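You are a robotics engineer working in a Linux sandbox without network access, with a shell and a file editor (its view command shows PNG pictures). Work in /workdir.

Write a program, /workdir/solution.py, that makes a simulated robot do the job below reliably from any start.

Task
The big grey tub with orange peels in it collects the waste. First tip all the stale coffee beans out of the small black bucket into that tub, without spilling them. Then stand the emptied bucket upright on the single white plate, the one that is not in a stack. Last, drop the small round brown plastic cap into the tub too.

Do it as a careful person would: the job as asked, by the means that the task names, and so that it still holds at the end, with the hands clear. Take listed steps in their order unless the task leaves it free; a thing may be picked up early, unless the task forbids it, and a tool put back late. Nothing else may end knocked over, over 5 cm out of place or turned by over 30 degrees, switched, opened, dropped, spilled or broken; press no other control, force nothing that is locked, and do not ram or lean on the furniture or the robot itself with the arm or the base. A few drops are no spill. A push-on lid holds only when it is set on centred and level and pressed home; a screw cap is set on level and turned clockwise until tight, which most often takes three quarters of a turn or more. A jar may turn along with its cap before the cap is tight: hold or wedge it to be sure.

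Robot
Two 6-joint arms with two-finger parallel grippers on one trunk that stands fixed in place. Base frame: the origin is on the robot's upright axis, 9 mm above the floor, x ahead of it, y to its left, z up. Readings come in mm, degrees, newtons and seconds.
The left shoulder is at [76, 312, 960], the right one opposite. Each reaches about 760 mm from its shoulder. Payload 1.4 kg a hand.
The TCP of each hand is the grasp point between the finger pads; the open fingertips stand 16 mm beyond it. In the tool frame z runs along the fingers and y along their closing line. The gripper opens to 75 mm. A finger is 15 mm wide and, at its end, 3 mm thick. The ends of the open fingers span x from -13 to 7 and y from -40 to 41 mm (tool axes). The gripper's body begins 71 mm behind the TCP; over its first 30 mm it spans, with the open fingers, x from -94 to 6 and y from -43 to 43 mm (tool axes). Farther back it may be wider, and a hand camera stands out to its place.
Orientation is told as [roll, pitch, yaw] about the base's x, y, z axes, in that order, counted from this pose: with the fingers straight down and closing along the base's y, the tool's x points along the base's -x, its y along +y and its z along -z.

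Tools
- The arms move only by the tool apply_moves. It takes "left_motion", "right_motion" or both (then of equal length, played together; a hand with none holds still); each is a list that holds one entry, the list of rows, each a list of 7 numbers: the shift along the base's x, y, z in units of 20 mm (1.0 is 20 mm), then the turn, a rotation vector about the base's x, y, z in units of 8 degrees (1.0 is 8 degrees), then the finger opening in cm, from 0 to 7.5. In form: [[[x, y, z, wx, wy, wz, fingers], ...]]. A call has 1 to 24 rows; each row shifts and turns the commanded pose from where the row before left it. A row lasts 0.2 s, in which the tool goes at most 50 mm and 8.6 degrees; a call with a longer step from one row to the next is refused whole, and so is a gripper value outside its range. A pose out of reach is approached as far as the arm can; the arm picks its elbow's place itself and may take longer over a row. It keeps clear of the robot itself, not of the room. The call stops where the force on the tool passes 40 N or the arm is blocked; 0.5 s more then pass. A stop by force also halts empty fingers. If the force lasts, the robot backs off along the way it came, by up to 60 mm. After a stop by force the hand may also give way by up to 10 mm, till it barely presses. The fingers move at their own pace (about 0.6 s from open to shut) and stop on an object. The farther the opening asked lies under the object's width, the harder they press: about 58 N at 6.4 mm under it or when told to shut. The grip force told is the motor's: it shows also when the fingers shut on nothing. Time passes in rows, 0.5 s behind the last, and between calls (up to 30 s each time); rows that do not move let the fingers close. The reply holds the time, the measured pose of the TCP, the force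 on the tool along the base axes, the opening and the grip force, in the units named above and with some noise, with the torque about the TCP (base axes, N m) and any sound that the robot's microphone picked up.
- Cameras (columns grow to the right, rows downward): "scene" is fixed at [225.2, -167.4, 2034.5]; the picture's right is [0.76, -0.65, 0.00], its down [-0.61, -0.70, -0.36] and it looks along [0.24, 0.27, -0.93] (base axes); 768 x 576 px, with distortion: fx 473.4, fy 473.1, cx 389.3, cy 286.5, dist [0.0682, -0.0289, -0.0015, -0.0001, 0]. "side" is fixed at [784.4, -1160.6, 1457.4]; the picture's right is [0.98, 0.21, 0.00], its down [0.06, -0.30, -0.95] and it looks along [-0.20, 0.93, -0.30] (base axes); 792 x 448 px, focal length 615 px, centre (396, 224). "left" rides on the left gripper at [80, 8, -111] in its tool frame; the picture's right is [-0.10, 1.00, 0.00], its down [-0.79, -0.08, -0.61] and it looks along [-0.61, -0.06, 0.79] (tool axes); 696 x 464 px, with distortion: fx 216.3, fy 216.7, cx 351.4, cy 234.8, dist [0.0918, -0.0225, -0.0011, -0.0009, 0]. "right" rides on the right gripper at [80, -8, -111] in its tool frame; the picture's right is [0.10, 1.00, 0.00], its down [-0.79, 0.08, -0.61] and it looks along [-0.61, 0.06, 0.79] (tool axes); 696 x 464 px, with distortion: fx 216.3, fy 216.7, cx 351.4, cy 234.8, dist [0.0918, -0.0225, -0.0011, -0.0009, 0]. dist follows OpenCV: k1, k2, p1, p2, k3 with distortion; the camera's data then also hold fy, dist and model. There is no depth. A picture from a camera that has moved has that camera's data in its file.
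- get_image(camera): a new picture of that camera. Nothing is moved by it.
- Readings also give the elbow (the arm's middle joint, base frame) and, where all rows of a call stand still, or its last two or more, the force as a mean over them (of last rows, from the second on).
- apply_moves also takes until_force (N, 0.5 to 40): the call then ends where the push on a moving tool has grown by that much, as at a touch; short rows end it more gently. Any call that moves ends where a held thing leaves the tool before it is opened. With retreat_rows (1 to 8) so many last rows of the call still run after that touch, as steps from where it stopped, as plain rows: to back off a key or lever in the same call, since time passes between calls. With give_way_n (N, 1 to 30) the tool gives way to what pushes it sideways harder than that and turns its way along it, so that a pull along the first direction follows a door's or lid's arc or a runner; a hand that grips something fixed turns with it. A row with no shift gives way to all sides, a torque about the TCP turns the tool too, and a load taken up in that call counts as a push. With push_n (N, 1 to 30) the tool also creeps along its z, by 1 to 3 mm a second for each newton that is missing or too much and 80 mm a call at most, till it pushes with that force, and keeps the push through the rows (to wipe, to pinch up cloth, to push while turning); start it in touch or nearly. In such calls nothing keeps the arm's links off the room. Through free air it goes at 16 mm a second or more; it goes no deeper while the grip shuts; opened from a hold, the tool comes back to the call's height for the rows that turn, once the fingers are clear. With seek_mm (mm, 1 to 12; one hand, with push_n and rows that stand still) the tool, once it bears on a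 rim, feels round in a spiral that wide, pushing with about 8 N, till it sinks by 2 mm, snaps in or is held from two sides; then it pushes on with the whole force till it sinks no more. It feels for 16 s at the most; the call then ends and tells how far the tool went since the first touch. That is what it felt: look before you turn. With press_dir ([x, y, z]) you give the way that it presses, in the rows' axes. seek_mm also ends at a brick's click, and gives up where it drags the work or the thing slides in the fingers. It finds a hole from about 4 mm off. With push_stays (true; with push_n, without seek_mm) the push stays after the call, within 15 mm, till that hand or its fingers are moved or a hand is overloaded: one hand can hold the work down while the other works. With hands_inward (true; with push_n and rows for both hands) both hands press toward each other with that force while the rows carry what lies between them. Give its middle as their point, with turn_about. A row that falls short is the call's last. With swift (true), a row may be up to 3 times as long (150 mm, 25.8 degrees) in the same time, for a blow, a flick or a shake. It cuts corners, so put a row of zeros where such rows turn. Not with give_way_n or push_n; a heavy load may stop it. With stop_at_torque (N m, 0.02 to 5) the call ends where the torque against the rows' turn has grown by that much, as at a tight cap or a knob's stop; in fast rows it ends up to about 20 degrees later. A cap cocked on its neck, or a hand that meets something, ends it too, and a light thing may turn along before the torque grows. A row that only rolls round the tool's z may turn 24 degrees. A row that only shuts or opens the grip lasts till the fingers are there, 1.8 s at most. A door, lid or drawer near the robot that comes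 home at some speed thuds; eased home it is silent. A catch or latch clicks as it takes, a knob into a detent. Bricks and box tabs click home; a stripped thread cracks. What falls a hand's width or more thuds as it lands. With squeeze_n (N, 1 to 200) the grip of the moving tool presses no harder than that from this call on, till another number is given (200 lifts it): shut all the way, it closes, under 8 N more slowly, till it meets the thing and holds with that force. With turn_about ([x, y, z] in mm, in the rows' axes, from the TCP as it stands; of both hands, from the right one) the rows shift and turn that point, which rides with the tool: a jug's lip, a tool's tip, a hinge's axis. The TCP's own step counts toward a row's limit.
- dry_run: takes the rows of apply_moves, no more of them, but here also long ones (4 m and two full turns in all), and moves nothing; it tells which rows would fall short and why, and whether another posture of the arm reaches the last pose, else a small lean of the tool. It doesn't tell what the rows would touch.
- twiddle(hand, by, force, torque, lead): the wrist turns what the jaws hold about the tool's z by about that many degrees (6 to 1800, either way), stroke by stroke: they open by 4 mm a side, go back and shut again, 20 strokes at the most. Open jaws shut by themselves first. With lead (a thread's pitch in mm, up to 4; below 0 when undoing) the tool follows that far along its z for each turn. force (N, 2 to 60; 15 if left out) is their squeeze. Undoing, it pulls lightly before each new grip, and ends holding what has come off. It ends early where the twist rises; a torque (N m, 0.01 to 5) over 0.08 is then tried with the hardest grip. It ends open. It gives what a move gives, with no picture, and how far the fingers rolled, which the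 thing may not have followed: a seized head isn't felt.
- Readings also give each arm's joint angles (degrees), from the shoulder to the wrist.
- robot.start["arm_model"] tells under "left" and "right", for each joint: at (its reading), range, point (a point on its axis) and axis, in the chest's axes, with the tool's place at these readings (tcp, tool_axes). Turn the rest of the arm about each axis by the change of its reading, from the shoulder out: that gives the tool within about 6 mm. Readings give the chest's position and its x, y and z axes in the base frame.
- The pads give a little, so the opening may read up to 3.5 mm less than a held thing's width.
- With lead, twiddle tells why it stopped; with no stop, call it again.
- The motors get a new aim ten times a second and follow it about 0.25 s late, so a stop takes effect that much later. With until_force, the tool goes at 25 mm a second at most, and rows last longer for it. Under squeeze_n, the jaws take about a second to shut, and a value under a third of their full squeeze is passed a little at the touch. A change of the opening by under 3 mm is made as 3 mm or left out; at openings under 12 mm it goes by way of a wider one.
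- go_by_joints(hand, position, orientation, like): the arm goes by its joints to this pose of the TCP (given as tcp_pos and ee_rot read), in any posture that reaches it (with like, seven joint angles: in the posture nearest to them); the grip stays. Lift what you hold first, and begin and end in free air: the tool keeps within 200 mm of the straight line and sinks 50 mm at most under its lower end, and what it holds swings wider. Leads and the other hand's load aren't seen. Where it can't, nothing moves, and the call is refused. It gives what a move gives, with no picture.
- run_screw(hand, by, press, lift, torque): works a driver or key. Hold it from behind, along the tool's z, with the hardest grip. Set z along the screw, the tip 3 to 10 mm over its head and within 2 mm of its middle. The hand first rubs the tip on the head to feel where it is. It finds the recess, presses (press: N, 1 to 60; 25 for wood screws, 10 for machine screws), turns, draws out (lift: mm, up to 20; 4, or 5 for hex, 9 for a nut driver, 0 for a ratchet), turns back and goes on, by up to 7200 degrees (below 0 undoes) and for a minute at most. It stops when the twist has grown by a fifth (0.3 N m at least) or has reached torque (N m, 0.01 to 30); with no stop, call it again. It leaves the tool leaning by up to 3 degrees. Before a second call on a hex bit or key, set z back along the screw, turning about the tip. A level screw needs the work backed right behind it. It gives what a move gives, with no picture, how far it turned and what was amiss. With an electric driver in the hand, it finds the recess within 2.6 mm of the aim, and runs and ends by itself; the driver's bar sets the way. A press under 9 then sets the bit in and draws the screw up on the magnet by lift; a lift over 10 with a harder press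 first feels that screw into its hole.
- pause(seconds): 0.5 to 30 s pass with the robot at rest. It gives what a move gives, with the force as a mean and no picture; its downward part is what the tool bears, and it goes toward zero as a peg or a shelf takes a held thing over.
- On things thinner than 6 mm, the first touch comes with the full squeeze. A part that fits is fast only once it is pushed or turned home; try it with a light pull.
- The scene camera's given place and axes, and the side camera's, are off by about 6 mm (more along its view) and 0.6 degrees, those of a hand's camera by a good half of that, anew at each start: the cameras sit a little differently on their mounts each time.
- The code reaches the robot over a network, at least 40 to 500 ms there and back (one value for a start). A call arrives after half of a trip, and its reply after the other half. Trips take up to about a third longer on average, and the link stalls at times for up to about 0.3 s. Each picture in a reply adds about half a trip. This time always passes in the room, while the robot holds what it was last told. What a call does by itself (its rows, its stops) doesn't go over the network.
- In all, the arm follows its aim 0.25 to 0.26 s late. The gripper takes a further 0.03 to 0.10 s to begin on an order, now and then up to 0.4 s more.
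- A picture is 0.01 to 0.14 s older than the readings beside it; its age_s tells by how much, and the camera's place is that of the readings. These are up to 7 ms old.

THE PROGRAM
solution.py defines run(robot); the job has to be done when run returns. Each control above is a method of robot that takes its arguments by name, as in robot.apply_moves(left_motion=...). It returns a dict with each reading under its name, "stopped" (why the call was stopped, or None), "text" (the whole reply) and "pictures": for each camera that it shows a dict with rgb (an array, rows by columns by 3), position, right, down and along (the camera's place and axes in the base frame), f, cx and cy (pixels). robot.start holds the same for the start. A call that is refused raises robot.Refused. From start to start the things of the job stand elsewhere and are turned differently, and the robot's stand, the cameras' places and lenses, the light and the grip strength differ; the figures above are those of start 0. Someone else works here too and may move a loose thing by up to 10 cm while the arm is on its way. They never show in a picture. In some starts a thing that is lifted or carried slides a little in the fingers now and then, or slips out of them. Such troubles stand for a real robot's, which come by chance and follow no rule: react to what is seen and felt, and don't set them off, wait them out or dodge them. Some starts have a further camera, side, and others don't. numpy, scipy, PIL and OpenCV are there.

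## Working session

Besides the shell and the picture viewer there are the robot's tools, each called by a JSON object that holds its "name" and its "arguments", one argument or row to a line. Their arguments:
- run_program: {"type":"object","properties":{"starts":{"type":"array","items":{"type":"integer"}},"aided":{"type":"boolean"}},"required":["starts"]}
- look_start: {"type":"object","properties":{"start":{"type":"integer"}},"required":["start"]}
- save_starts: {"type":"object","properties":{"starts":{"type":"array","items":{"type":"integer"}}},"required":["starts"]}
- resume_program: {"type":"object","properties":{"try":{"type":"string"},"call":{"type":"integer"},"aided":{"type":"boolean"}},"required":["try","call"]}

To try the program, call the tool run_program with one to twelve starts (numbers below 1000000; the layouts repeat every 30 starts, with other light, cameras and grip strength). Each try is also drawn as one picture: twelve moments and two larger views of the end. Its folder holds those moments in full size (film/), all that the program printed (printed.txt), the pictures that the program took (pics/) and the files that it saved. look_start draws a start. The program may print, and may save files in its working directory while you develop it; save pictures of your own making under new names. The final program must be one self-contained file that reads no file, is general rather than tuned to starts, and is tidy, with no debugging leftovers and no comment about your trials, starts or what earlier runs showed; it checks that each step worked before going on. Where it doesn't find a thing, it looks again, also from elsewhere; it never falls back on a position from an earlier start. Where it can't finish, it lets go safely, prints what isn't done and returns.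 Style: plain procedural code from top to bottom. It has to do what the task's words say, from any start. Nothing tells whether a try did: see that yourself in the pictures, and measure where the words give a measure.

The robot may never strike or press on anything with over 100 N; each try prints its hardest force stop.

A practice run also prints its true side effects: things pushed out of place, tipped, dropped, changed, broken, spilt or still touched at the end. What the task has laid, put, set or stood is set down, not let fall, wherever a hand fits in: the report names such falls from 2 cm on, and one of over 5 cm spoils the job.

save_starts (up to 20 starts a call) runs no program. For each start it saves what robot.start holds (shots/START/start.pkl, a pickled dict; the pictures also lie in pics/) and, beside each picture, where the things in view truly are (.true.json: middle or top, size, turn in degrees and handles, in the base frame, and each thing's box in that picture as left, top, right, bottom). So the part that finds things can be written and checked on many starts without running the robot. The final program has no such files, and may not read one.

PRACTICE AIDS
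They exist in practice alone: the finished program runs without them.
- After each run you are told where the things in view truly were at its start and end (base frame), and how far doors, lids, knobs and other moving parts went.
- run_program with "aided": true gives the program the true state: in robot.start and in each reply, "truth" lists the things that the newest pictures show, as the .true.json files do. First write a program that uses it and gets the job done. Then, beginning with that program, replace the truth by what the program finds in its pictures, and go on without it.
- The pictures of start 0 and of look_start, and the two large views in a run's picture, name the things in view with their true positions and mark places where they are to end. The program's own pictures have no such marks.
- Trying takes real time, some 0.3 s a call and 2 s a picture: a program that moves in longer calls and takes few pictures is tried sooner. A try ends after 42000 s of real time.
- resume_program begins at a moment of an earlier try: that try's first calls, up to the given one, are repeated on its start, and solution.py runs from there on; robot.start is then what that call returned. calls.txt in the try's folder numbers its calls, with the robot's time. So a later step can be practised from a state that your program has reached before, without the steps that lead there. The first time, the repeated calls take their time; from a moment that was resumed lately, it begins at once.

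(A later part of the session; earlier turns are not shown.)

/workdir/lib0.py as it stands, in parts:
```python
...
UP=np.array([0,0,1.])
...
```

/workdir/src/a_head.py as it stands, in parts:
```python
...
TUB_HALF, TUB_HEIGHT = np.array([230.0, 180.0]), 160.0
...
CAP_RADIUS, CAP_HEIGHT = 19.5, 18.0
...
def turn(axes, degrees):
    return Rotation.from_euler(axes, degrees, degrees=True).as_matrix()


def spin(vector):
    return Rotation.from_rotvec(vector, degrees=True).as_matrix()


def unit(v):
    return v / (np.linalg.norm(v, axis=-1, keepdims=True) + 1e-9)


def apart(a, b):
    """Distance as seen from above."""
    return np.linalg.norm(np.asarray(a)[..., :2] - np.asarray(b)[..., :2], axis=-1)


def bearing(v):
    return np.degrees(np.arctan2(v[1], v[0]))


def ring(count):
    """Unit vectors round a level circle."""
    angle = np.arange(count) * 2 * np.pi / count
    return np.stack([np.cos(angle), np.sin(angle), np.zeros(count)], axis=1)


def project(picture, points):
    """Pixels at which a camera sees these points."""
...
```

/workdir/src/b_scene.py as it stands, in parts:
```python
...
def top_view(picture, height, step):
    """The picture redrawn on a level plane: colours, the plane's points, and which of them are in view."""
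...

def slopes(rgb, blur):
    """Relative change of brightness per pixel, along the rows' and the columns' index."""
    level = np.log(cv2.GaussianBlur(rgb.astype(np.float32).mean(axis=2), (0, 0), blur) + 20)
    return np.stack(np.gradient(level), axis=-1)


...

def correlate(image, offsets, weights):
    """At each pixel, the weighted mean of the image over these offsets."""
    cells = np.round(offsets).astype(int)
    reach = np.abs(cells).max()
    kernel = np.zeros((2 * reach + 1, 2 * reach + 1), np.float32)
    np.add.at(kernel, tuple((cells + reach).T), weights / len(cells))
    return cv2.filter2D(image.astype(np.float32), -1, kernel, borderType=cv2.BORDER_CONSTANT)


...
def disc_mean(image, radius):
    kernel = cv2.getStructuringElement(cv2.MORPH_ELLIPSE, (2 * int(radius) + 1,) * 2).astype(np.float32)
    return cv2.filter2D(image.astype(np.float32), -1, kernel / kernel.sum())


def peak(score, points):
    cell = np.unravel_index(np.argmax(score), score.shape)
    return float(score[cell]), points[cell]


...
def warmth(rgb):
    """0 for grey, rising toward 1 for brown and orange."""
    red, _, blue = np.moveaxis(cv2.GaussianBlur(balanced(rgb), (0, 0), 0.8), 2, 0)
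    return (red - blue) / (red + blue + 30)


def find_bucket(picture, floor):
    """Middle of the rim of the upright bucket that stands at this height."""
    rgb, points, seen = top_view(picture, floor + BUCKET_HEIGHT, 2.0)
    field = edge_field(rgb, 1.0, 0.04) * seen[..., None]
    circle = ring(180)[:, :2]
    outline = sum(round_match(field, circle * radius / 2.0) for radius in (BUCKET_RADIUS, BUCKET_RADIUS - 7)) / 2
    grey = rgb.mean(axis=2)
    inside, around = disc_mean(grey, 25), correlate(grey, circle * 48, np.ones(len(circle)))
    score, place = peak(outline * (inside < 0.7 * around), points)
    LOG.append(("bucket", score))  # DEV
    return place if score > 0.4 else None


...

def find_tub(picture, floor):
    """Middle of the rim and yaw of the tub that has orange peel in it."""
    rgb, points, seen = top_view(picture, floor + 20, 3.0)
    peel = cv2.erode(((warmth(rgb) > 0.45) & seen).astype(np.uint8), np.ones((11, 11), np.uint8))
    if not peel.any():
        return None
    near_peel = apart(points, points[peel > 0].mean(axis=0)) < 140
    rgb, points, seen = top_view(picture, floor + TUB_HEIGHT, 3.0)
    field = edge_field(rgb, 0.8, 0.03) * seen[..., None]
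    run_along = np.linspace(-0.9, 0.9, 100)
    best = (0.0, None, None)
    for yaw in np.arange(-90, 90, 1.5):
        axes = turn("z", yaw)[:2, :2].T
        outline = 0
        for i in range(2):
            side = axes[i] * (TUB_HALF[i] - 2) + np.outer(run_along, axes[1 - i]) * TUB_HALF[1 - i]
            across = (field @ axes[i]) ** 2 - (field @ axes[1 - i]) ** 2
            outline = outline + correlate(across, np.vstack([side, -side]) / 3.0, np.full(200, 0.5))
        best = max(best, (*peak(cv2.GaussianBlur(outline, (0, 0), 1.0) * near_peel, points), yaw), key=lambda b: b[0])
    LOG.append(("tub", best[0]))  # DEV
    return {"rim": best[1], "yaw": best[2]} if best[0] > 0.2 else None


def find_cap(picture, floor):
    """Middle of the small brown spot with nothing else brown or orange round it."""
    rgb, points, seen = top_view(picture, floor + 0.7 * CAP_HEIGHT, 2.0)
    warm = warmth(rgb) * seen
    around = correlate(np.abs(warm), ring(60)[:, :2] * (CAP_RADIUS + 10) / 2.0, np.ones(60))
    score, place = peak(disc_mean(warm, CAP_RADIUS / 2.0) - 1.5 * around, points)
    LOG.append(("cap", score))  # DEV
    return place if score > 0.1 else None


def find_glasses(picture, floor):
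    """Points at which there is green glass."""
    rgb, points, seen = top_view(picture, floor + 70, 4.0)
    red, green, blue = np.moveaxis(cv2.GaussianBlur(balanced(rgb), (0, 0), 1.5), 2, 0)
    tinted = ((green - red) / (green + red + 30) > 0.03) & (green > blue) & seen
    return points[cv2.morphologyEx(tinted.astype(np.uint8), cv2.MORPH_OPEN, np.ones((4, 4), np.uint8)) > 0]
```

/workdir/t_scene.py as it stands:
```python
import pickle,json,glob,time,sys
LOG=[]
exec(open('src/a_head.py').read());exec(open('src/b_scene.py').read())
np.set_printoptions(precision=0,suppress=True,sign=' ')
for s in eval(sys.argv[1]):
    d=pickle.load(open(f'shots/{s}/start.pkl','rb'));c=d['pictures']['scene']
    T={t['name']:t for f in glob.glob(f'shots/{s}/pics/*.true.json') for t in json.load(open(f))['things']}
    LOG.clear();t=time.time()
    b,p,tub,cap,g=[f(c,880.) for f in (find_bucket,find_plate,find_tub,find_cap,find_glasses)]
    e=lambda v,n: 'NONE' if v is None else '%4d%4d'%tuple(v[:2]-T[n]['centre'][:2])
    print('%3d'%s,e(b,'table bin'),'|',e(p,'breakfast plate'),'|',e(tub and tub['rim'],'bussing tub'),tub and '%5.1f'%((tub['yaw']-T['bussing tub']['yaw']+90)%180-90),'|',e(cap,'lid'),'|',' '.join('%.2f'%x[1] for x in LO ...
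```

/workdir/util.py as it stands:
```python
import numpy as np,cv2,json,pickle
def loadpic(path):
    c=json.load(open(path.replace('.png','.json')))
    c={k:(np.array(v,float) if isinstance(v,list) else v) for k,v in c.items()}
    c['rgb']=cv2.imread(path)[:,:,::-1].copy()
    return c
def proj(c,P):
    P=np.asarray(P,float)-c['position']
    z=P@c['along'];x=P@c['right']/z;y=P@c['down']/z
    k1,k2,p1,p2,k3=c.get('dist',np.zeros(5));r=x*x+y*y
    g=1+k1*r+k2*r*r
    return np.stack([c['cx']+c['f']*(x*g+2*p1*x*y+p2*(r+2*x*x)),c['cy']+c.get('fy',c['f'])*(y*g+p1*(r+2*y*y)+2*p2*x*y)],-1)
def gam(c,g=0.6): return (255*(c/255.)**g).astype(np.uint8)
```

View /workdir/v/c.jpg

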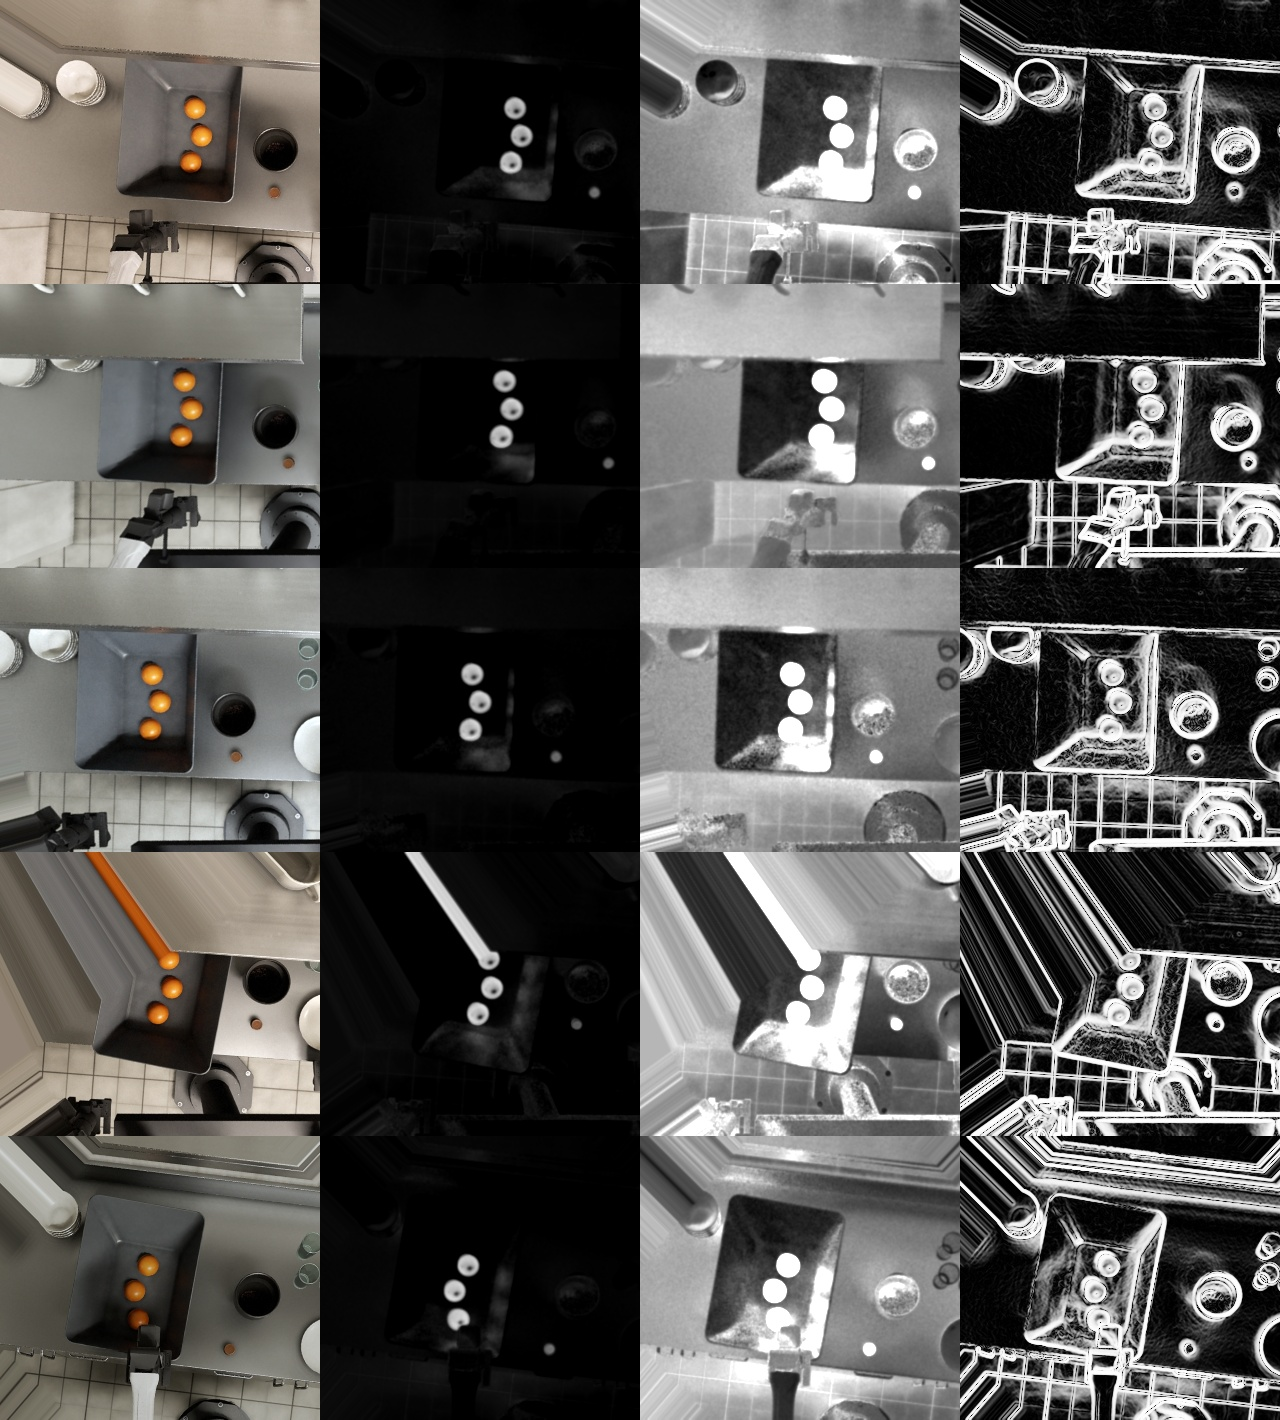

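```bash
cd /workdir; python3 - <<'E'
s=open('src/b_scene.py').read()
a=s.index('def slopes');b=s.index('def correlate')
s=s[:a]+'''def lightness(rgb):
    return np.log(rgb.astype(np.float32).mean(axis=2) + 20)


def edge_field(image, blur, faint):
    """Direction in which the image rises, of length near 1 on any edge that is more than faint."""
    field = np.stack(np.gradient(cv2.GaussianBlur(image, (0, 0), blur)), axis=-1)
    return field / np.sqrt((field ** 2).sum(axis=-1, keepdims=True) + faint ** 2)


'''+s[b:]
s=s.replace('edge_field(rgb, 1.0','edge_field(lightness(rgb), 1.0')
a=s.index('def find_tub');b=s.index('def find_glasses')
s=s[:a]+'''def find_tub(picture, floor):
    """Middle of the rim and yaw of the bluish grey tub that has orange peel on its floor."""
    rgb, points, seen = top_view(picture, floor + 20, 3.0)
    orange = (warmth(rgb) > 0.5) & (rgb[..., 0] > 100) & seen
    peel = points[cv2.morphologyEx(orange.astype(np.uint8), cv2.MORPH_OPEN, np.ones((3, 3), np.uint8)) > 0]
    if len(peel) < 100:
        return None
    peel = peel[apart(peel, np.median(peel, axis=0)) < 190][:, :2]
    rgb, points, seen = top_view(picture, floor + TUB_HEIGHT, 3.0)
    shade = edge_field(lightness(rgb), 0.8, 0.04) * seen[..., None]
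    tint = edge_field(np.minimum(warmth(rgb), 0.06), 0.8, 0.006) * seen[..., None]
    run_along = np.linspace(-0.9, 0.9, 100)
    best_score, best = 0.3, None
    for yaw in np.arange(-90, 90, 1.5):
        axes = turn("z", yaw)[:2, :2].T
        low, high = np.percentile(peel @ axes.T, [4, 96], axis=0)
        middles = points[..., :2] @ axes.T
        holds_peel = np.all((middles > high - TUB_HALF + 75) & (middles < low + TUB_HALF - 75), axis=-1)
        if not holds_peel.any():
            continue
        outline = 0
        for i in range(2):
            side = axes[i] * (TUB_HALF[i] - 1) + np.outer(run_along, axes[1 - i]) * TUB_HALF[1 - i]
            sides = np.vstack([side, -side]) / 3.0
            across = (shade @ axes[i]) ** 2 - (shade @ axes[1 - i]) ** 2
            outline = outline + correlate(across, sides, np.full(200, 0.5))
            outline = outline + correlate(tint @ axes[i], sides, np.repeat([0.5, -0.5], 100))
        score, place = peak(cv2.GaussianBlur(outline, (0, 0), 1.0) * holds_peel, points)
        if score > best_score:
            best_score, best = score, {"rim": place, "yaw": yaw}
    LOG.append(("tub", best_score))  # DEV
    return best


def tub_gap(tub, points):
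    """How far points lie outside the tub's rim as seen from above; negative inside it."""
    beyond = np.abs((points - tub["rim"]) @ turn("z", tub["yaw"]))[..., :2] - TUB_HALF
    return np.linalg.norm(np.maximum(beyond, 0), axis=-1) + np.minimum(beyond.max(axis=-1), 0)


def find_cap(picture, floor, tub):
    """Middle of the small brown spot outside the tub."""
    rgb, points, seen = top_view(picture, floor + 0.7 * CAP_HEIGHT, 2.0)
    sight = picture["position"] - points
    warm = warmth(rgb) * seen * (tub_gap(tub, points + sight * (TUB_HEIGHT - 13) / sight[..., 2:]) > 0)
    around = correlate(np.abs(warm), ring(60)[:, :2] * (CAP_RADIUS + 10) / 2.0, np.ones(60))
    score, place = peak(disc_mean(warm, CAP_RADIUS / 2.0) - 1.5 * around, points)
    LOG.append(("cap", score))  # DEV
    LOG.append(("cap2", peak((disc_mean(warm, CAP_RADIUS / 2.0) - 1.5 * around) * (apart(points, place) > 50), points)[0]))  # DEV
    return place if score > 0.1 else None


'''+s[b:]
open('src/b_scene.py','w').write(s)
s=open('t_scene.py').read()
s=s.replace("b,p,tub,cap,g=[f(c,880.) for f in (find_bucket,find_plate,find_tub,find_cap,find_glasses)]","b,p,tub,g=[f(c,880.) for f in (find_bucket,find_plate,find_tub,find_glasses)];cap=tub and find_cap(c,880.,tub);o=p[:2]-T['breakfast plate']['centre'][:2]")
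s=s.replace("tuple(v[:2]-T[n]['centre'][:2])","tuple(v[:2]-T[n]['centre'][:2]-o*(n!='breakfast plate'))")
open('t_scene.py','w').write(s)
E
python3 t_scene.py "range(40)" | cut -c1-85
```

```text
  0    3   0 |   -2   5 |    2  -5   1.0 |    2   0 | 0.77 0.86 1.11 0.31 0.03 938 [ 
  1    0   2 |    4   4 |   -1   3   0.0 |   -1   3 | 0.76 0.78 0.80 0.28 0.06 162 [ 
  2    0   0 |  -10   0 |  -47  -4  -0.5 |    0  -3 | 0.85 0.75 0.70 0.30 0.06 321 [ 
  3    5   0 |  -13  -5 |    5  -5  -1.0 |    2   0 | 0.88 0.92 1.13 0.32 0.04 915 [ 
  4   -1   0 |   10 -21 |  -25   1   1.0 |   -1   1 | 0.84 0.75 1.01 0.23 0.06 1151 [
  5   -4  -4 |    4  -5 |   -5  -2   0.5 |   -3  -1 | 0.74 0.71 0.63 0.15 0.07 386 [ 
  6    1   1 |    1   1 |   -1  -2   0.5 |   -1   0 | 0.85 0.86 1.00 0.32 0.04 1141 [
  7   -1   4 |   -1   3 |  -14  10  -0.5 |   -6   2 | 0.69 0.70 0.58 0.25 0.05 346 [ 
  8   -2   0 |    8   8 |   -4  -6   0.0 |   -2  -3 | 0.80 0.77 0.68 0.27 0.04 399 [ 
  9   -2   1 |    3  -6 |   -7  -3   0.5 |   -4   1 | 0.76 0.79 0.97 0.31 0.05 550 [ 
 10   -5  -1 |   -8  17 |   -7  -4   0.0 |   -7  -1 | 0.79 0.63 0.81 0.26 0.06 93 [ 1
 11   -3  -3 |  -17   2 |   -7  -9  -0.5 |   -3  -3 | 0.90 0.80 0.70 0.24 0.03 525 [ 
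 12    2   2 |   -2 -10 |   -1   2  -0.5 |   -1   1 | 0.84 0.82 0.97 0.30 0.05 632 [ 
 13   -1   1 |   13   8 |   -7   0   1.0 |   -4   0 | 0.82 0.86 0.98 0.32 0.04 1050 [
 14    2   3 |   -4   5 |    3  11   0.5 |   -2   2 | 0.71 0.76 0.71 0.30 0.05 310 [ 
 15    2  -1 |    5   4 |    1  -5   0.5 |    2   0 | 0.84 0.88 1.00 0.31 0.04 753 [ 
 16    6   1 |  -13  -3 |    3  -2  -1.0 |    1   1 | 0.80 0.80 1.04 0.31 0.05 563 [ 
 17   -4   1 |    9  -5 |  -25  -4   3.0 |   -4  -1 | 0.79 0.83 0.75 0.28 0.04 458 [ 
 18   -2   2 |   16 -17 |  -10  -2   1.0 |   -4   0 | 0.84 0.77 1.02 0.31 0.05 692 [ 
 19    0  -3 |    1  -6 |   -4   0  -1.0 |    0   2 | 0.71 0.77 0.37 0.21 0.07 124 [ 
 20   -1   1 |   23  -8 |   -4  -1   0.0 |    1   0 | 0.77 0.86 0.62 0.21 0.05 285 [ 
 21   -6  -2 |   13  -7 | -127   9  -1.0 |   -2   4 | 0.77 0.63 0.46 0.16 0.05 0 0 3.
 22    1   2 |    0  -3 |   -2   0   1.0 |    0   0 | 0.74 0.77 0.96 0.29 0.04 347 [ 
 23    1  -2 |    8 -23 |    4   6  -0.5 |    1   5 | 0.80 0.72 0.91 0.26 0.05 1061 [
 24    3   4 |   15 -13 |   -2   9   0.5 |   -4   4 | 0.77 0.72 0.74 0.31 0.04 618 [ 
 25    1   0 |    0   0 |   -3  -1   0.5 |   -1   0 | 0.88 0.74 1.24 0.26 0.08 629 [ 
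 26   -2  -4 |   -5  10 |   -7  -8   0.5 |   -3  -3 | 0.87 0.71 1.05 0.31 0.03 925 [ 
 27    2   0 |    7   4 |   -5  -3   1.5 |   -2   1 | 0.85 0.89 1.00 0.32 0.04 932 [ 
 28    4  -3 |   -1  -7 |   -2  -5  -0.5 |    1   0 | 0.83 0.88 0.85 0.31 0.03 906 [ 
 29    3   2 |    1  -1 |   -1   0   0.0 |    1   1 | 0.72 0.76 0.91 0.31 0.03 557 [ 
 30    3   4 |    0 -11 |    0   8   1.0 |   -4   4 | 0.79 0.73 0.93 0.31 0.04 669 [ 
 31    4  -2 |   -4  10 |   -2   0   0.0 |    1   1 | 0.79 0.79 0.86 0.19 0.07 784 [ 
 32    0  -2 |   12  12 |   -3  -1  -0.5 |   -2  -1 | 0.84 0.75 0.99 0.32 0.05 740 [ 
 33    3   0 |    5   7 |    2  -2   0.5 |    2   0 | 0.88 0.86 1.00 0.31 0.05 900 [ 
 34   -3  -4 |   -8   1 |   -4  -9  -0.5 |   -3  -3 | 0.69 0.68 0.68 0.21 0.05 290 [ 
 35    0   0 |    6  13 |   -7   1   0.5 |   -3  -1 | 0.85 0.80 0.91 0.31 0.05 1027 [
 36    3   1 |   -7  -3 |    1  -1   0.5 |   -1   0 | 0.82 0.86 1.01 0.31 0.04 938 [ 
 37   -1   0 |    3   5 |   -3  -1  -0.5 |   -2   2 | 0.89 0.71 0.89 0.32 0.05 688 [ 
 38    2   4 |    0   4 |   -2   1   0.0 |   -2   3 | 0.78 0.76 0.78 0.31 0.07 462 [ 
 39    0   1 |   -7  -6 |   -6  -3   0.5 |   -2  -1 | 0.77 0.76 1.11 0.31 0.05 614 [ 
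```

```bash
cd /workdir; python3 - <<'E'
s=open('src/b_scene.py').read()
a=s.index('        outline = 0\n');b=s.index('        score, place = peak(cv2.GaussianBlur(outline')
s=s[:a]+'''        outline = 0
        for i, sign in ((0, 1), (0, -1), (1, 1), (1, -1)):
            outward = sign * axes[i].astype(np.float32)
            side = outward * (TUB_HALF[i] - 1) + np.outer(run_along, axes[1 - i]) * TUB_HALF[1 - i]
            brighter, warmer = shade @ outward, tint @ outward
            evidence = np.maximum(np.maximum(brighter, -0.8 * brighter), warmer) ** 3
            # The far side counts less, since a shelf's edge may hide it and pass for it.
            outline = outline + correlate(evidence, side / 3.0, np.full(100, 0.25 - 0.17 * outward[0]))
'''+s[b:]
s=s.replace('best_score, best = 0.3, None','best_score, best = 0.25, None')
open('src/b_scene.py','w').write(s)
E
python3 t_scene.py "range(0,20)" | cut -c1-4,26-42,55-79 > /tmp/a & python3 t_scene.py "range(20,40)" | cut -c1-4,26-42,55-110 >/tmp/b; wait; paste /tmp/a /tmp/b
```

```text
  0     5  -2  -0.5 |0.77 0.86 0.75 0.31 0.03 	 20    -1   2   0.0 |0.77 0.86 0.67 0.21 0.05 285 [  60.  136.] 3.3s
  1    -4   6   0.0 |0.76 0.78 0.85 0.28 0.06 	 21    -4   9   0.5 |0.77 0.63 0.58 0.16 0.05 0 0 4.0s
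  2     1  -4  -0.5 |0.85 0.75 0.60 0.30 0.05 	 22     1   6   1.0 |0.74 0.77 0.79 0.29 0.04 347 [ 148.  148.] 2.9s
  3    11   1  -1.0 |0.88 0.92 0.74 0.32 0.04 	 23     4   9  -0.5 |0.80 0.72 0.84 0.26 0.05 1061 [ 168.  184.] 2.9s
  4    -4   4   1.0 |0.84 0.75 0.74 0.23 0.06 	 24    -2   9  -1.0 |0.77 0.72 0.69 0.31 0.04 618 [ 160.  156.] 3.1s
  5    -2   1   0.5 |0.74 0.71 0.64 0.15 0.07 	 25     0   2   0.5 |0.88 0.74 0.83 0.26 0.08 629 [ 156.  148.] 3.0s
  6     2   4   0.5 |0.85 0.86 0.78 0.32 0.04 	 26    -1  -5   0.5 |0.87 0.71 0.74 0.31 0.03 925 [ 164.  160.] 3.0s
  7   -11  10  -0.5 |0.69 0.70 0.73 0.25 0.05 	 27     1   3   0.0 |0.85 0.89 0.75 0.32 0.04 932 [ 168.  156.] 3.0s
  8    -1   0   0.0 |0.80 0.77 0.66 0.27 0.04 	 28     7  -2  -0.5 |0.83 0.88 0.63 0.31 0.03 906 [ 168.  164.] 3.2s
  9    -4   3  -1.0 |0.76 0.79 0.80 0.31 0.05 	 29     2   6   0.0 |0.72 0.76 0.77 0.31 0.03 557 [ 152.  156.] 2.8s
 10    -7   2   0.0 |0.79 0.63 0.84 0.26 0.06 	 30     0  11   1.0 |0.79 0.73 0.78 0.31 0.04 669 [ 152.  148.] 2.8s
 11    -1  -6  -0.5 |0.90 0.80 0.65 0.24 0.03 	 31     1   3   0.0 |0.79 0.79 0.83 0.19 0.07 784 [ 148.  152.] 2.9s
 12     2   5  -0.5 |0.84 0.82 0.80 0.30 0.05 	 32     0   2  -0.5 |0.84 0.75 0.79 0.32 0.05 740 [ 164.  156.] 2.9s
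 13    -4   3   1.0 |0.82 0.86 0.80 0.32 0.04 	 33     5   4   0.5 |0.88 0.86 0.76 0.31 0.05 900 [ 164.  156.] 2.8s
 14     0   8   0.5 |0.71 0.76 0.74 0.30 0.05 	 34    -1  -3   1.0 |0.69 0.68 0.66 0.21 0.05 290 [  64.  136.] 3.1s
 15     4   1   0.5 |0.84 0.88 0.77 0.31 0.04 	 35    -1   4   0.5 |0.85 0.80 0.74 0.31 0.05 1027 [ 184.  156.] 3.0s
 16     6   4  -1.0 |0.80 0.80 0.75 0.31 0.05 	 36     1   5   0.5 |0.82 0.86 0.77 0.31 0.04 938 [ 168.  152.] 3.0s
 17    -4   2   1.5 |0.79 0.83 0.69 0.28 0.04 	 37     3   2  -0.5 |0.89 0.71 0.77 0.32 0.05 688 [ 152.  148.] 3.1s
 18    -4   1   1.0 |0.84 0.77 0.70 0.31 0.05 	 38     1   7   0.0 |0.78 0.76 0.77 0.31 0.07 462 [ 140.  148.] 3.0s
 19     2   6   0.5 |0.71 0.77 0.63 0.21 0.07 	 39    -3   3   0.5 |0.77 0.76 0.75 0.31 0.05 614 [ 160.  156.] 3.0s
```

```bash
cd /workdir; cat > src/c_hand.py <<'E'


# ---------------------------------------------------------------- the hand cameras

def outline(shape, eye):
    """Points on the visible edges of a round thing, with each edge's direction and its way outward.

    The thing's origin is the middle of its top; eye is the camera's place in the thing's axes.
    """
    radial = ring(72)
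    tangent = np.cross(UP, radial)
    edges = []
    for index, ((r_top, z_top), (r_foot, z_foot)) in enumerate(shape["walls"]):
        r_eye = r_top + (eye[2] - z_top) * (r_top - r_foot) / (z_top - z_foot)
        facing = radial @ eye > r_eye
        circles = [(r_foot, z_foot, facing)]
        if index == 0:
            circles += [(r, 0.0, (facing & (r == shape["top"][0])) | (eye[2] > 8)) for r in shape["top"]]
        edges += [np.stack([radial * r + z * UP, tangent, radial], axis=1)[shown] for r, z, shown in circles]
        for side in (-1, 1):
            out = turn("z", bearing(eye) + side * np.degrees(np.arccos(min(r_eye / np.hypot(*eye[:2]), 1))))[:, 0]
            top, foot = out * r_top + z_top * UP, out * r_foot + z_foot * UP
            edges.append([[point, unit(top - foot), out] for point in np.linspace(top, foot, 14)[1:-1]])
    edges = np.concatenate(edges)
    points, (r_brim, z_brim) = edges[:, 0], shape["walls"][0][1]
    share = (z_brim - points[:, 2]) / (eye[2] - points[:, 2] + 1e-9)
    under_brim = (points[:, 2] < z_brim) & (eye[2] > z_brim)
    return edges[~(under_brim & (apart(points + share[:, None] * (eye - points), UP) < r_brim))]


def clear_of_gripper(picture, tcp, axes, opening):
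    """Mask of the pixels in a hand's picture that show neither its fingers nor its body."""
    mask = np.zeros(picture["rgb"].shape[:2], np.uint8)
    mask[3:-3, 3:-3] = 1
    parts = [[(x, y, z) for x in (-94, 7) for y in (-45, 45) for z in (-58, -110)]]
    for side in (-1, 1):
        corners = ((7, -1, 17), (7, 5, 17), (-7, -1, 17), (8, -1, -62), (8, 26, -62), (8, 26, -48), (-90, -1, -55))
        parts.append([(x, side * (opening / 2 + y), z) for x, y, z in corners])
    for part in parts:
        pixels = project(picture, tcp + np.array(part) @ axes.T).astype(np.int32)
        cv2.fillConvexPoly(mask, cv2.convexHull(pixels), 0)
    return cv2.erode(mask, np.ones((5, 5), np.uint8)) > 0


def fit_outline(picture, field, usable, shape, top, axes, spread, tilt_spread):
    """Pose of a round thing whose edges best match the picture's, searched round a guess.

    Returns the middle of its top, its axes and the match from 0 to 1.
    """
    directions = ring(24)[:, :2].astype(np.float32)
    rising = np.moveaxis(field @ directions.T, 2, 0)
    evidence = np.maximum(rising, -0.9 * rising) ** 5 * usable
    last_pixel = np.array(usable.shape[::-1]) - 1
    rng = np.random.default_rng(0)
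    scale = np.array([spread] * 3 + [tilt_spread] * 2)
    poses = rng.normal(size=(6000, 5))
    for blur in (5.0, 3.0, 1.6, 0.8):
        size = 2 * int(blur) + 1
        maps = np.stack([cv2.GaussianBlur(cv2.dilate(cv2.GaussianBlur(e, (0, 0), 0.5 + blur / 4), np.ones((size, size))),
                                          (0, 0), blur) for e in evidence])
        for _ in range(5):
            tops = top + poses[:, :3] * spread
            turns = axes @ spin(np.pad(poses[:, 3:] * tilt_spread, ((0, 0), (0, 1))))
            middle, middle_axes = tops.mean(axis=0), turns.mean(axis=0)
            edges = outline(shape, (picture["position"] - middle) @ middle_axes)
            points, runs, outs = np.moveaxis(edges @ middle_axes.T, 1, 0)
            pixels = project(picture, middle + points)
            normal = (project(picture, middle + points + runs) - pixels)[:, ::-1] * [1, -1]
            normal *= np.sign(((project(picture, middle + points + outs) - pixels) * normal).sum(axis=1))[:, None]
            bins = np.argmax(normal[:, ::-1] @ directions.T, axis=1)
            pixels = project(picture, tops[:, None] + edges[:, 0] @ turns.transpose(0, 2, 1))
            u, v = np.moveaxis(np.clip(np.round(pixels), 0, last_pixel).astype(int), 2, 0)
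            shown = usable[v, u]
            match = (maps[bins, v, u] * shown).sum(axis=1) / np.maximum(shown.sum(axis=1), 0.7 * len(edges))
            order = np.argsort(0.002 * (poses ** 2).sum(axis=1) - match)[:60]
            best = poses[order]
            poses = np.vstack([best, rng.choice(best, 700) + rng.multivariate_normal(
                np.zeros(5), 0.3 * np.cov(best.T) + np.diag((0.15 * blur / scale) ** 2), 700)])
    LOG.append(("fit", match[order[0]], pixels[order[0]], shown[order[0]]))  # DEV
    return tops[order[:20]].mean(axis=0), turns[order[0]], match[order[0]]
E
cat > t_fit.py <<'E'
import pickle,json,glob,time,sys
from util import *
LOG=[]
for f in ('a_head','b_scene','c_hand'): exec(open(f'src/{f}.py').read())
np.set_printoptions(precision=1,suppress=True,sign=' ')
BUCKET={"walls":(((71,-2),(71,-39)),((57,-40),(44,-117))),"top":(70,65)}
def toolpose(c,h):
    s=1 if h=='left' else -1
    al=unit(np.array([-.609,-.061*s,.791]));r=unit(np.array([-.0995*s,.995,0]));M=np.array([r,np.cross(al,r),al]).T
    R=np.array([c['right'],c['down'],c['along']]).T@M.T
    return c['position']-R@[80,8*s,-111],R
cases=[('004',n,'left',[626,18,997],w) for n,w in (('007',50),('009',50),('013',50),('018',50))]+[('005',n,'right',t,w) for n,t,w in (('009',[543,-68,1003],50),('026',[554,-71,1003],50),('016',[548,-76,1011],4),('003',[543,-68,1003],50))]+[('004','024','left',[595,27,1003],14)]
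if __name__=='__main__':
  ims=[];res=[]
  for run,n,h,t,w in cases:
    c=loadpic(glob.glob(f'runs/{run}*/pics/{n}_{h}.png')[0]);p,R=toolpose(c,h)
    t0=time.time()
    us=clear_of_gripper(c,p,R,w);fl=edge_field(lightness(c['rgb']),1.2,0.02)
    top,ax,m=fit_outline(c,fl,us,BUCKET,np.array(t,float),np.eye(3),22,4)
    print(n,top-t,np.degrees(ax[:2,2]),round(m,2),round(time.time()-t0,1))
    res.append((c,fl,us,top,ax))
    im=gam(c['rgb'][:,:,::-1]).copy();im[~us,0]=160
    for q,s in zip(*LOG[-1][2:]):
        if s: cv2.circle(im,tuple(q.round().astype(int)),1,(0,0,255),-1)
    ims.append(im[::-1,::-1])
  pickle.dump(res,open('/tmp/fit.pkl','wb'))
  cv2.imwrite('v/c.jpg',np.vstack([np.hstack([x[60:,:520] for x in ims[i:i+3]]) for i in (0,3,6)]))
E
python3 t_fit.py
```

```text
007 [ 10.9 -11.7  19.5] [-3.6  1.4] 0.81 0.7
009 [  8.9 -10.   17.9] [-3.8  1.3] 0.76 0.5
013 [ 7.4 -8.4 16.5] [-3.3  0.9] 0.71 0.6
018 [ 3.  -7.1 15.3] [-2.4  1. ] 0.78 0.5
009 [ 1.2  1.5  4.9] [-1.5 -0.3] 0.59 0.7
026 [ 0.5  3.4  6.6] [-0.9  0.4] 0.67 0.5
016 [ 3.1  5.9  4.9] [-0.4  0.6] 0.59 0.5
003 [ 8.8  2.3  7.7] [ 0.3  0.8] 0.7 0.6
024 [14.2 -0.5 14.4] [ 5.2  5.6] 0.62 0.5
```

View /workdir/v/c.jpg

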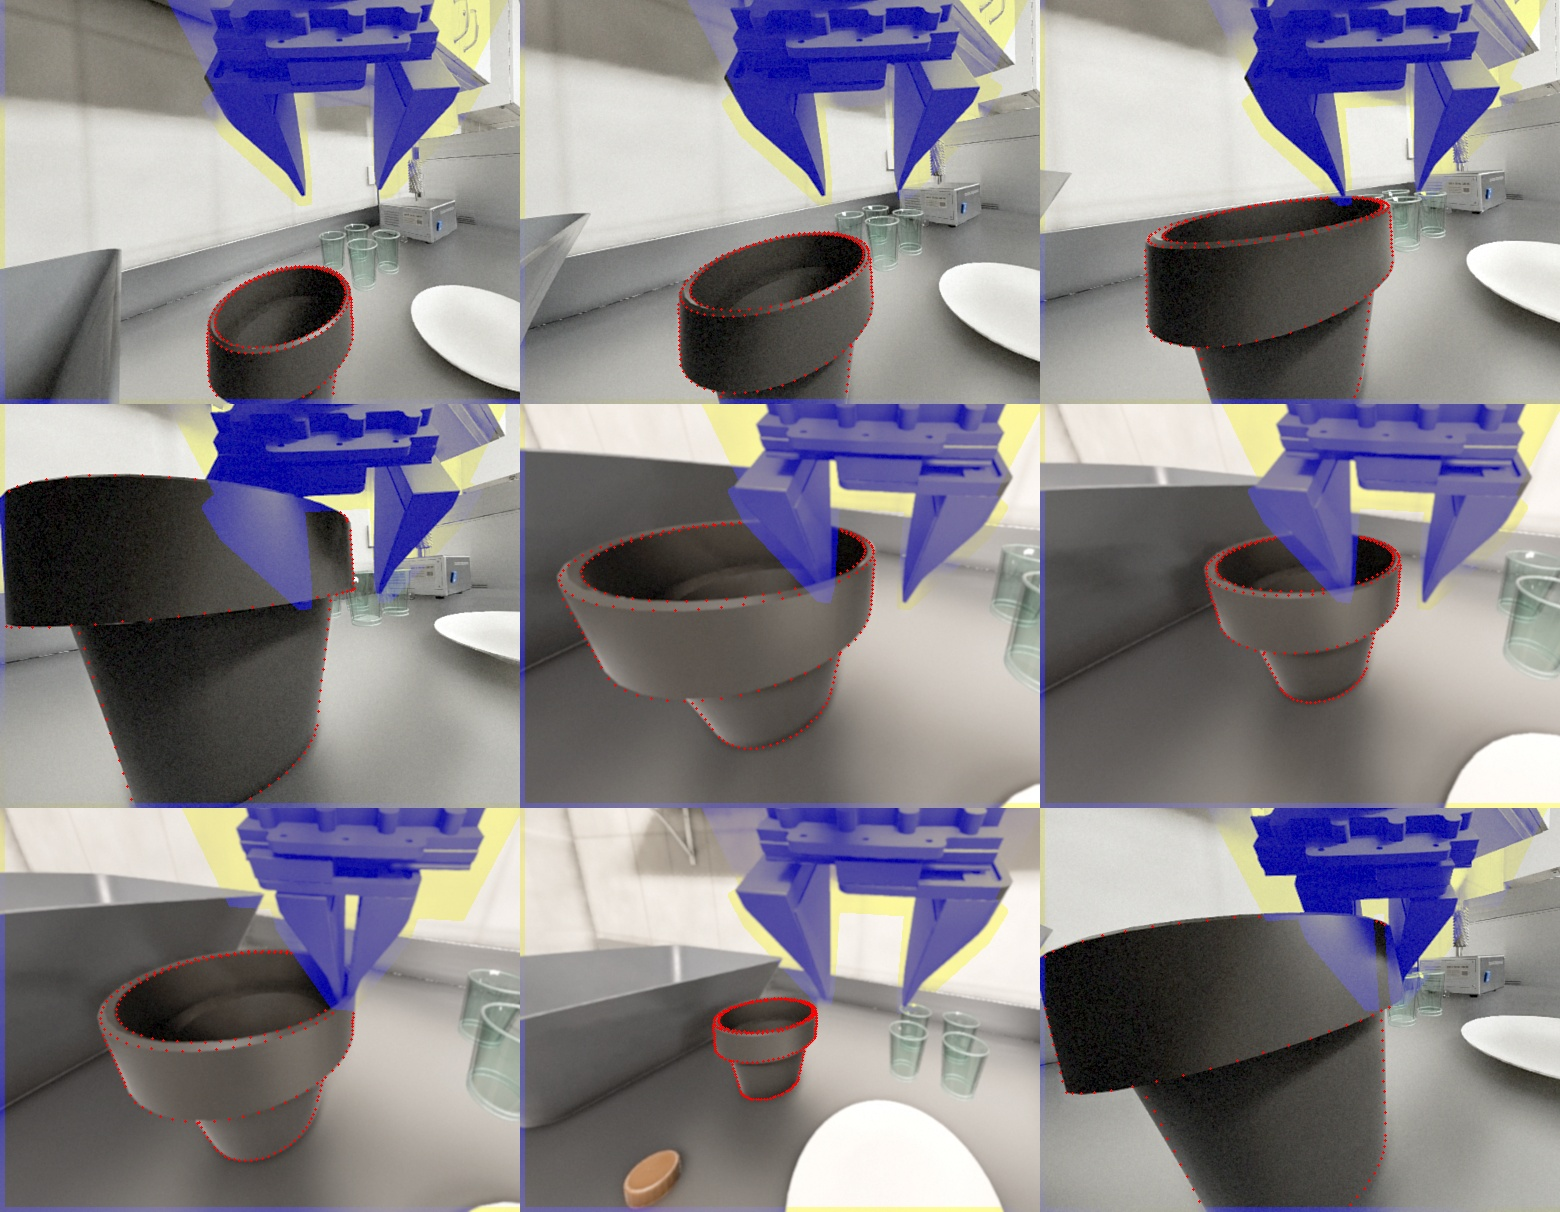

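```bash
cd /workdir; cat > t_prof.py <<'E'
from t_fit import *
from scipy.optimize import minimize
res=pickle.load(open('/tmp/fit.pkl','rb'))
def shape(q): return {"walls":(((71,q[0]),(q[1],q[2])),((q[3],-40),(q[4],q[5]))),"top":(q[6],q[7])}
G=[np.stack(np.gradient(cv2.GaussianBlur(lightness(c['rgb']),(0,0),1.5)),-1) for c,*_ in res]
G=[g/np.sqrt((g**2).sum(-1,keepdims=True)+.06**2) for g in G]
def sc(i,q,x):
    c,fl,us,top,ax=res[i];top=top+x[:3];ax=ax@spin([*x[3:],0])
    e=outline(shape(q),(c['position']-res[i][3])@res[i][4])@ax.T
    p=project(c,top+e[:,0]);n=unit((project(c,top+e[:,0]+e[:,1])-p)*[1,-1])
    g=np.stack([map_coordinates(G[i][...,k]*us,p.T[::-1],order=1) for k in (0,1)],1)
    return np.abs((g*n).sum(1)).mean()
q=np.array([-2,71,-39,57,45,-117,70,65.]);X=np.zeros((len(res),5))
use=[1,2,3,4,5,6,8]
nm=lambda f,x:minimize(f,x,method='Nelder-Mead',options=dict(maxfev=250,initial_simplex=np.vstack([x,x+np.eye(len(x))*.8]))).x
for it in range(4):
    q=nm(lambda q:-sum(sc(i,q,X[i]) for i in use),q)
    for i in use: X[i]=nm(lambda x:-sc(i,q,x),X[i])
    print(q,sum(sc(i,q,X[i]) for i in use))
print(X)
c=res[7][0];p,R=toolpose(c,'right')
CAP={"walls":(((19.3,-1),(19.3,-18)),),"top":(18.5,)}
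for nm_,im,f in (('light',lightness(c['rgb']),.02),('warm',warmth(c['rgb']),.03)):
    top,ax,m=fit_outline(c,edge_field(im,1.0,f),res[7][2],CAP,np.array([388,-58,903.]),np.eye(3),15,2);print(nm_,top,np.degrees(ax[:2,2]),m)
E
python3 t_prof.py
```

```text
[  -2.2   70.4  -39.5   58.3   44.  -116.6   70.1   65.3] 4.539334753159286
[ -24.1   70.4  -39.4   58.7   43.9 -116.7   70.2   65.3] 4.636511202335455
[ -23.9   70.5  -39.3   58.5   43.9 -116.9   70.2   65.3] 4.645724763018546
[ -25.9   70.5  -39.3   58.5   43.9 -116.9   70.2   65.2] 4.64830862080605
[[ 0.   0.   0.   0.   0. ]
 [-0.9  0.   0.3  0.3 -0.1]
 [-0.4  0.1 -0.2  0.1  0.2]
 [-0.  -0.3 -0.   0.2 -0.4]
 [-0.1  0.3 -0.  -0.5 -0. ]
 [-0.   1.  -0.4 -0.2 -0.5]
 [-0.7 -0.8  1.2  0.2 -0.1]
 [ 0.   0.   0.   0.   0. ]
 [ 0.4  0.  -0.2 -0.1  0.2]]
light [391.2 -68.7 923.6] [ 3.4  2.1] 0.47558883793097884
warm [396.8 -51.9 905.9] [-1.2 -2.4] 0.20375098212290618
```

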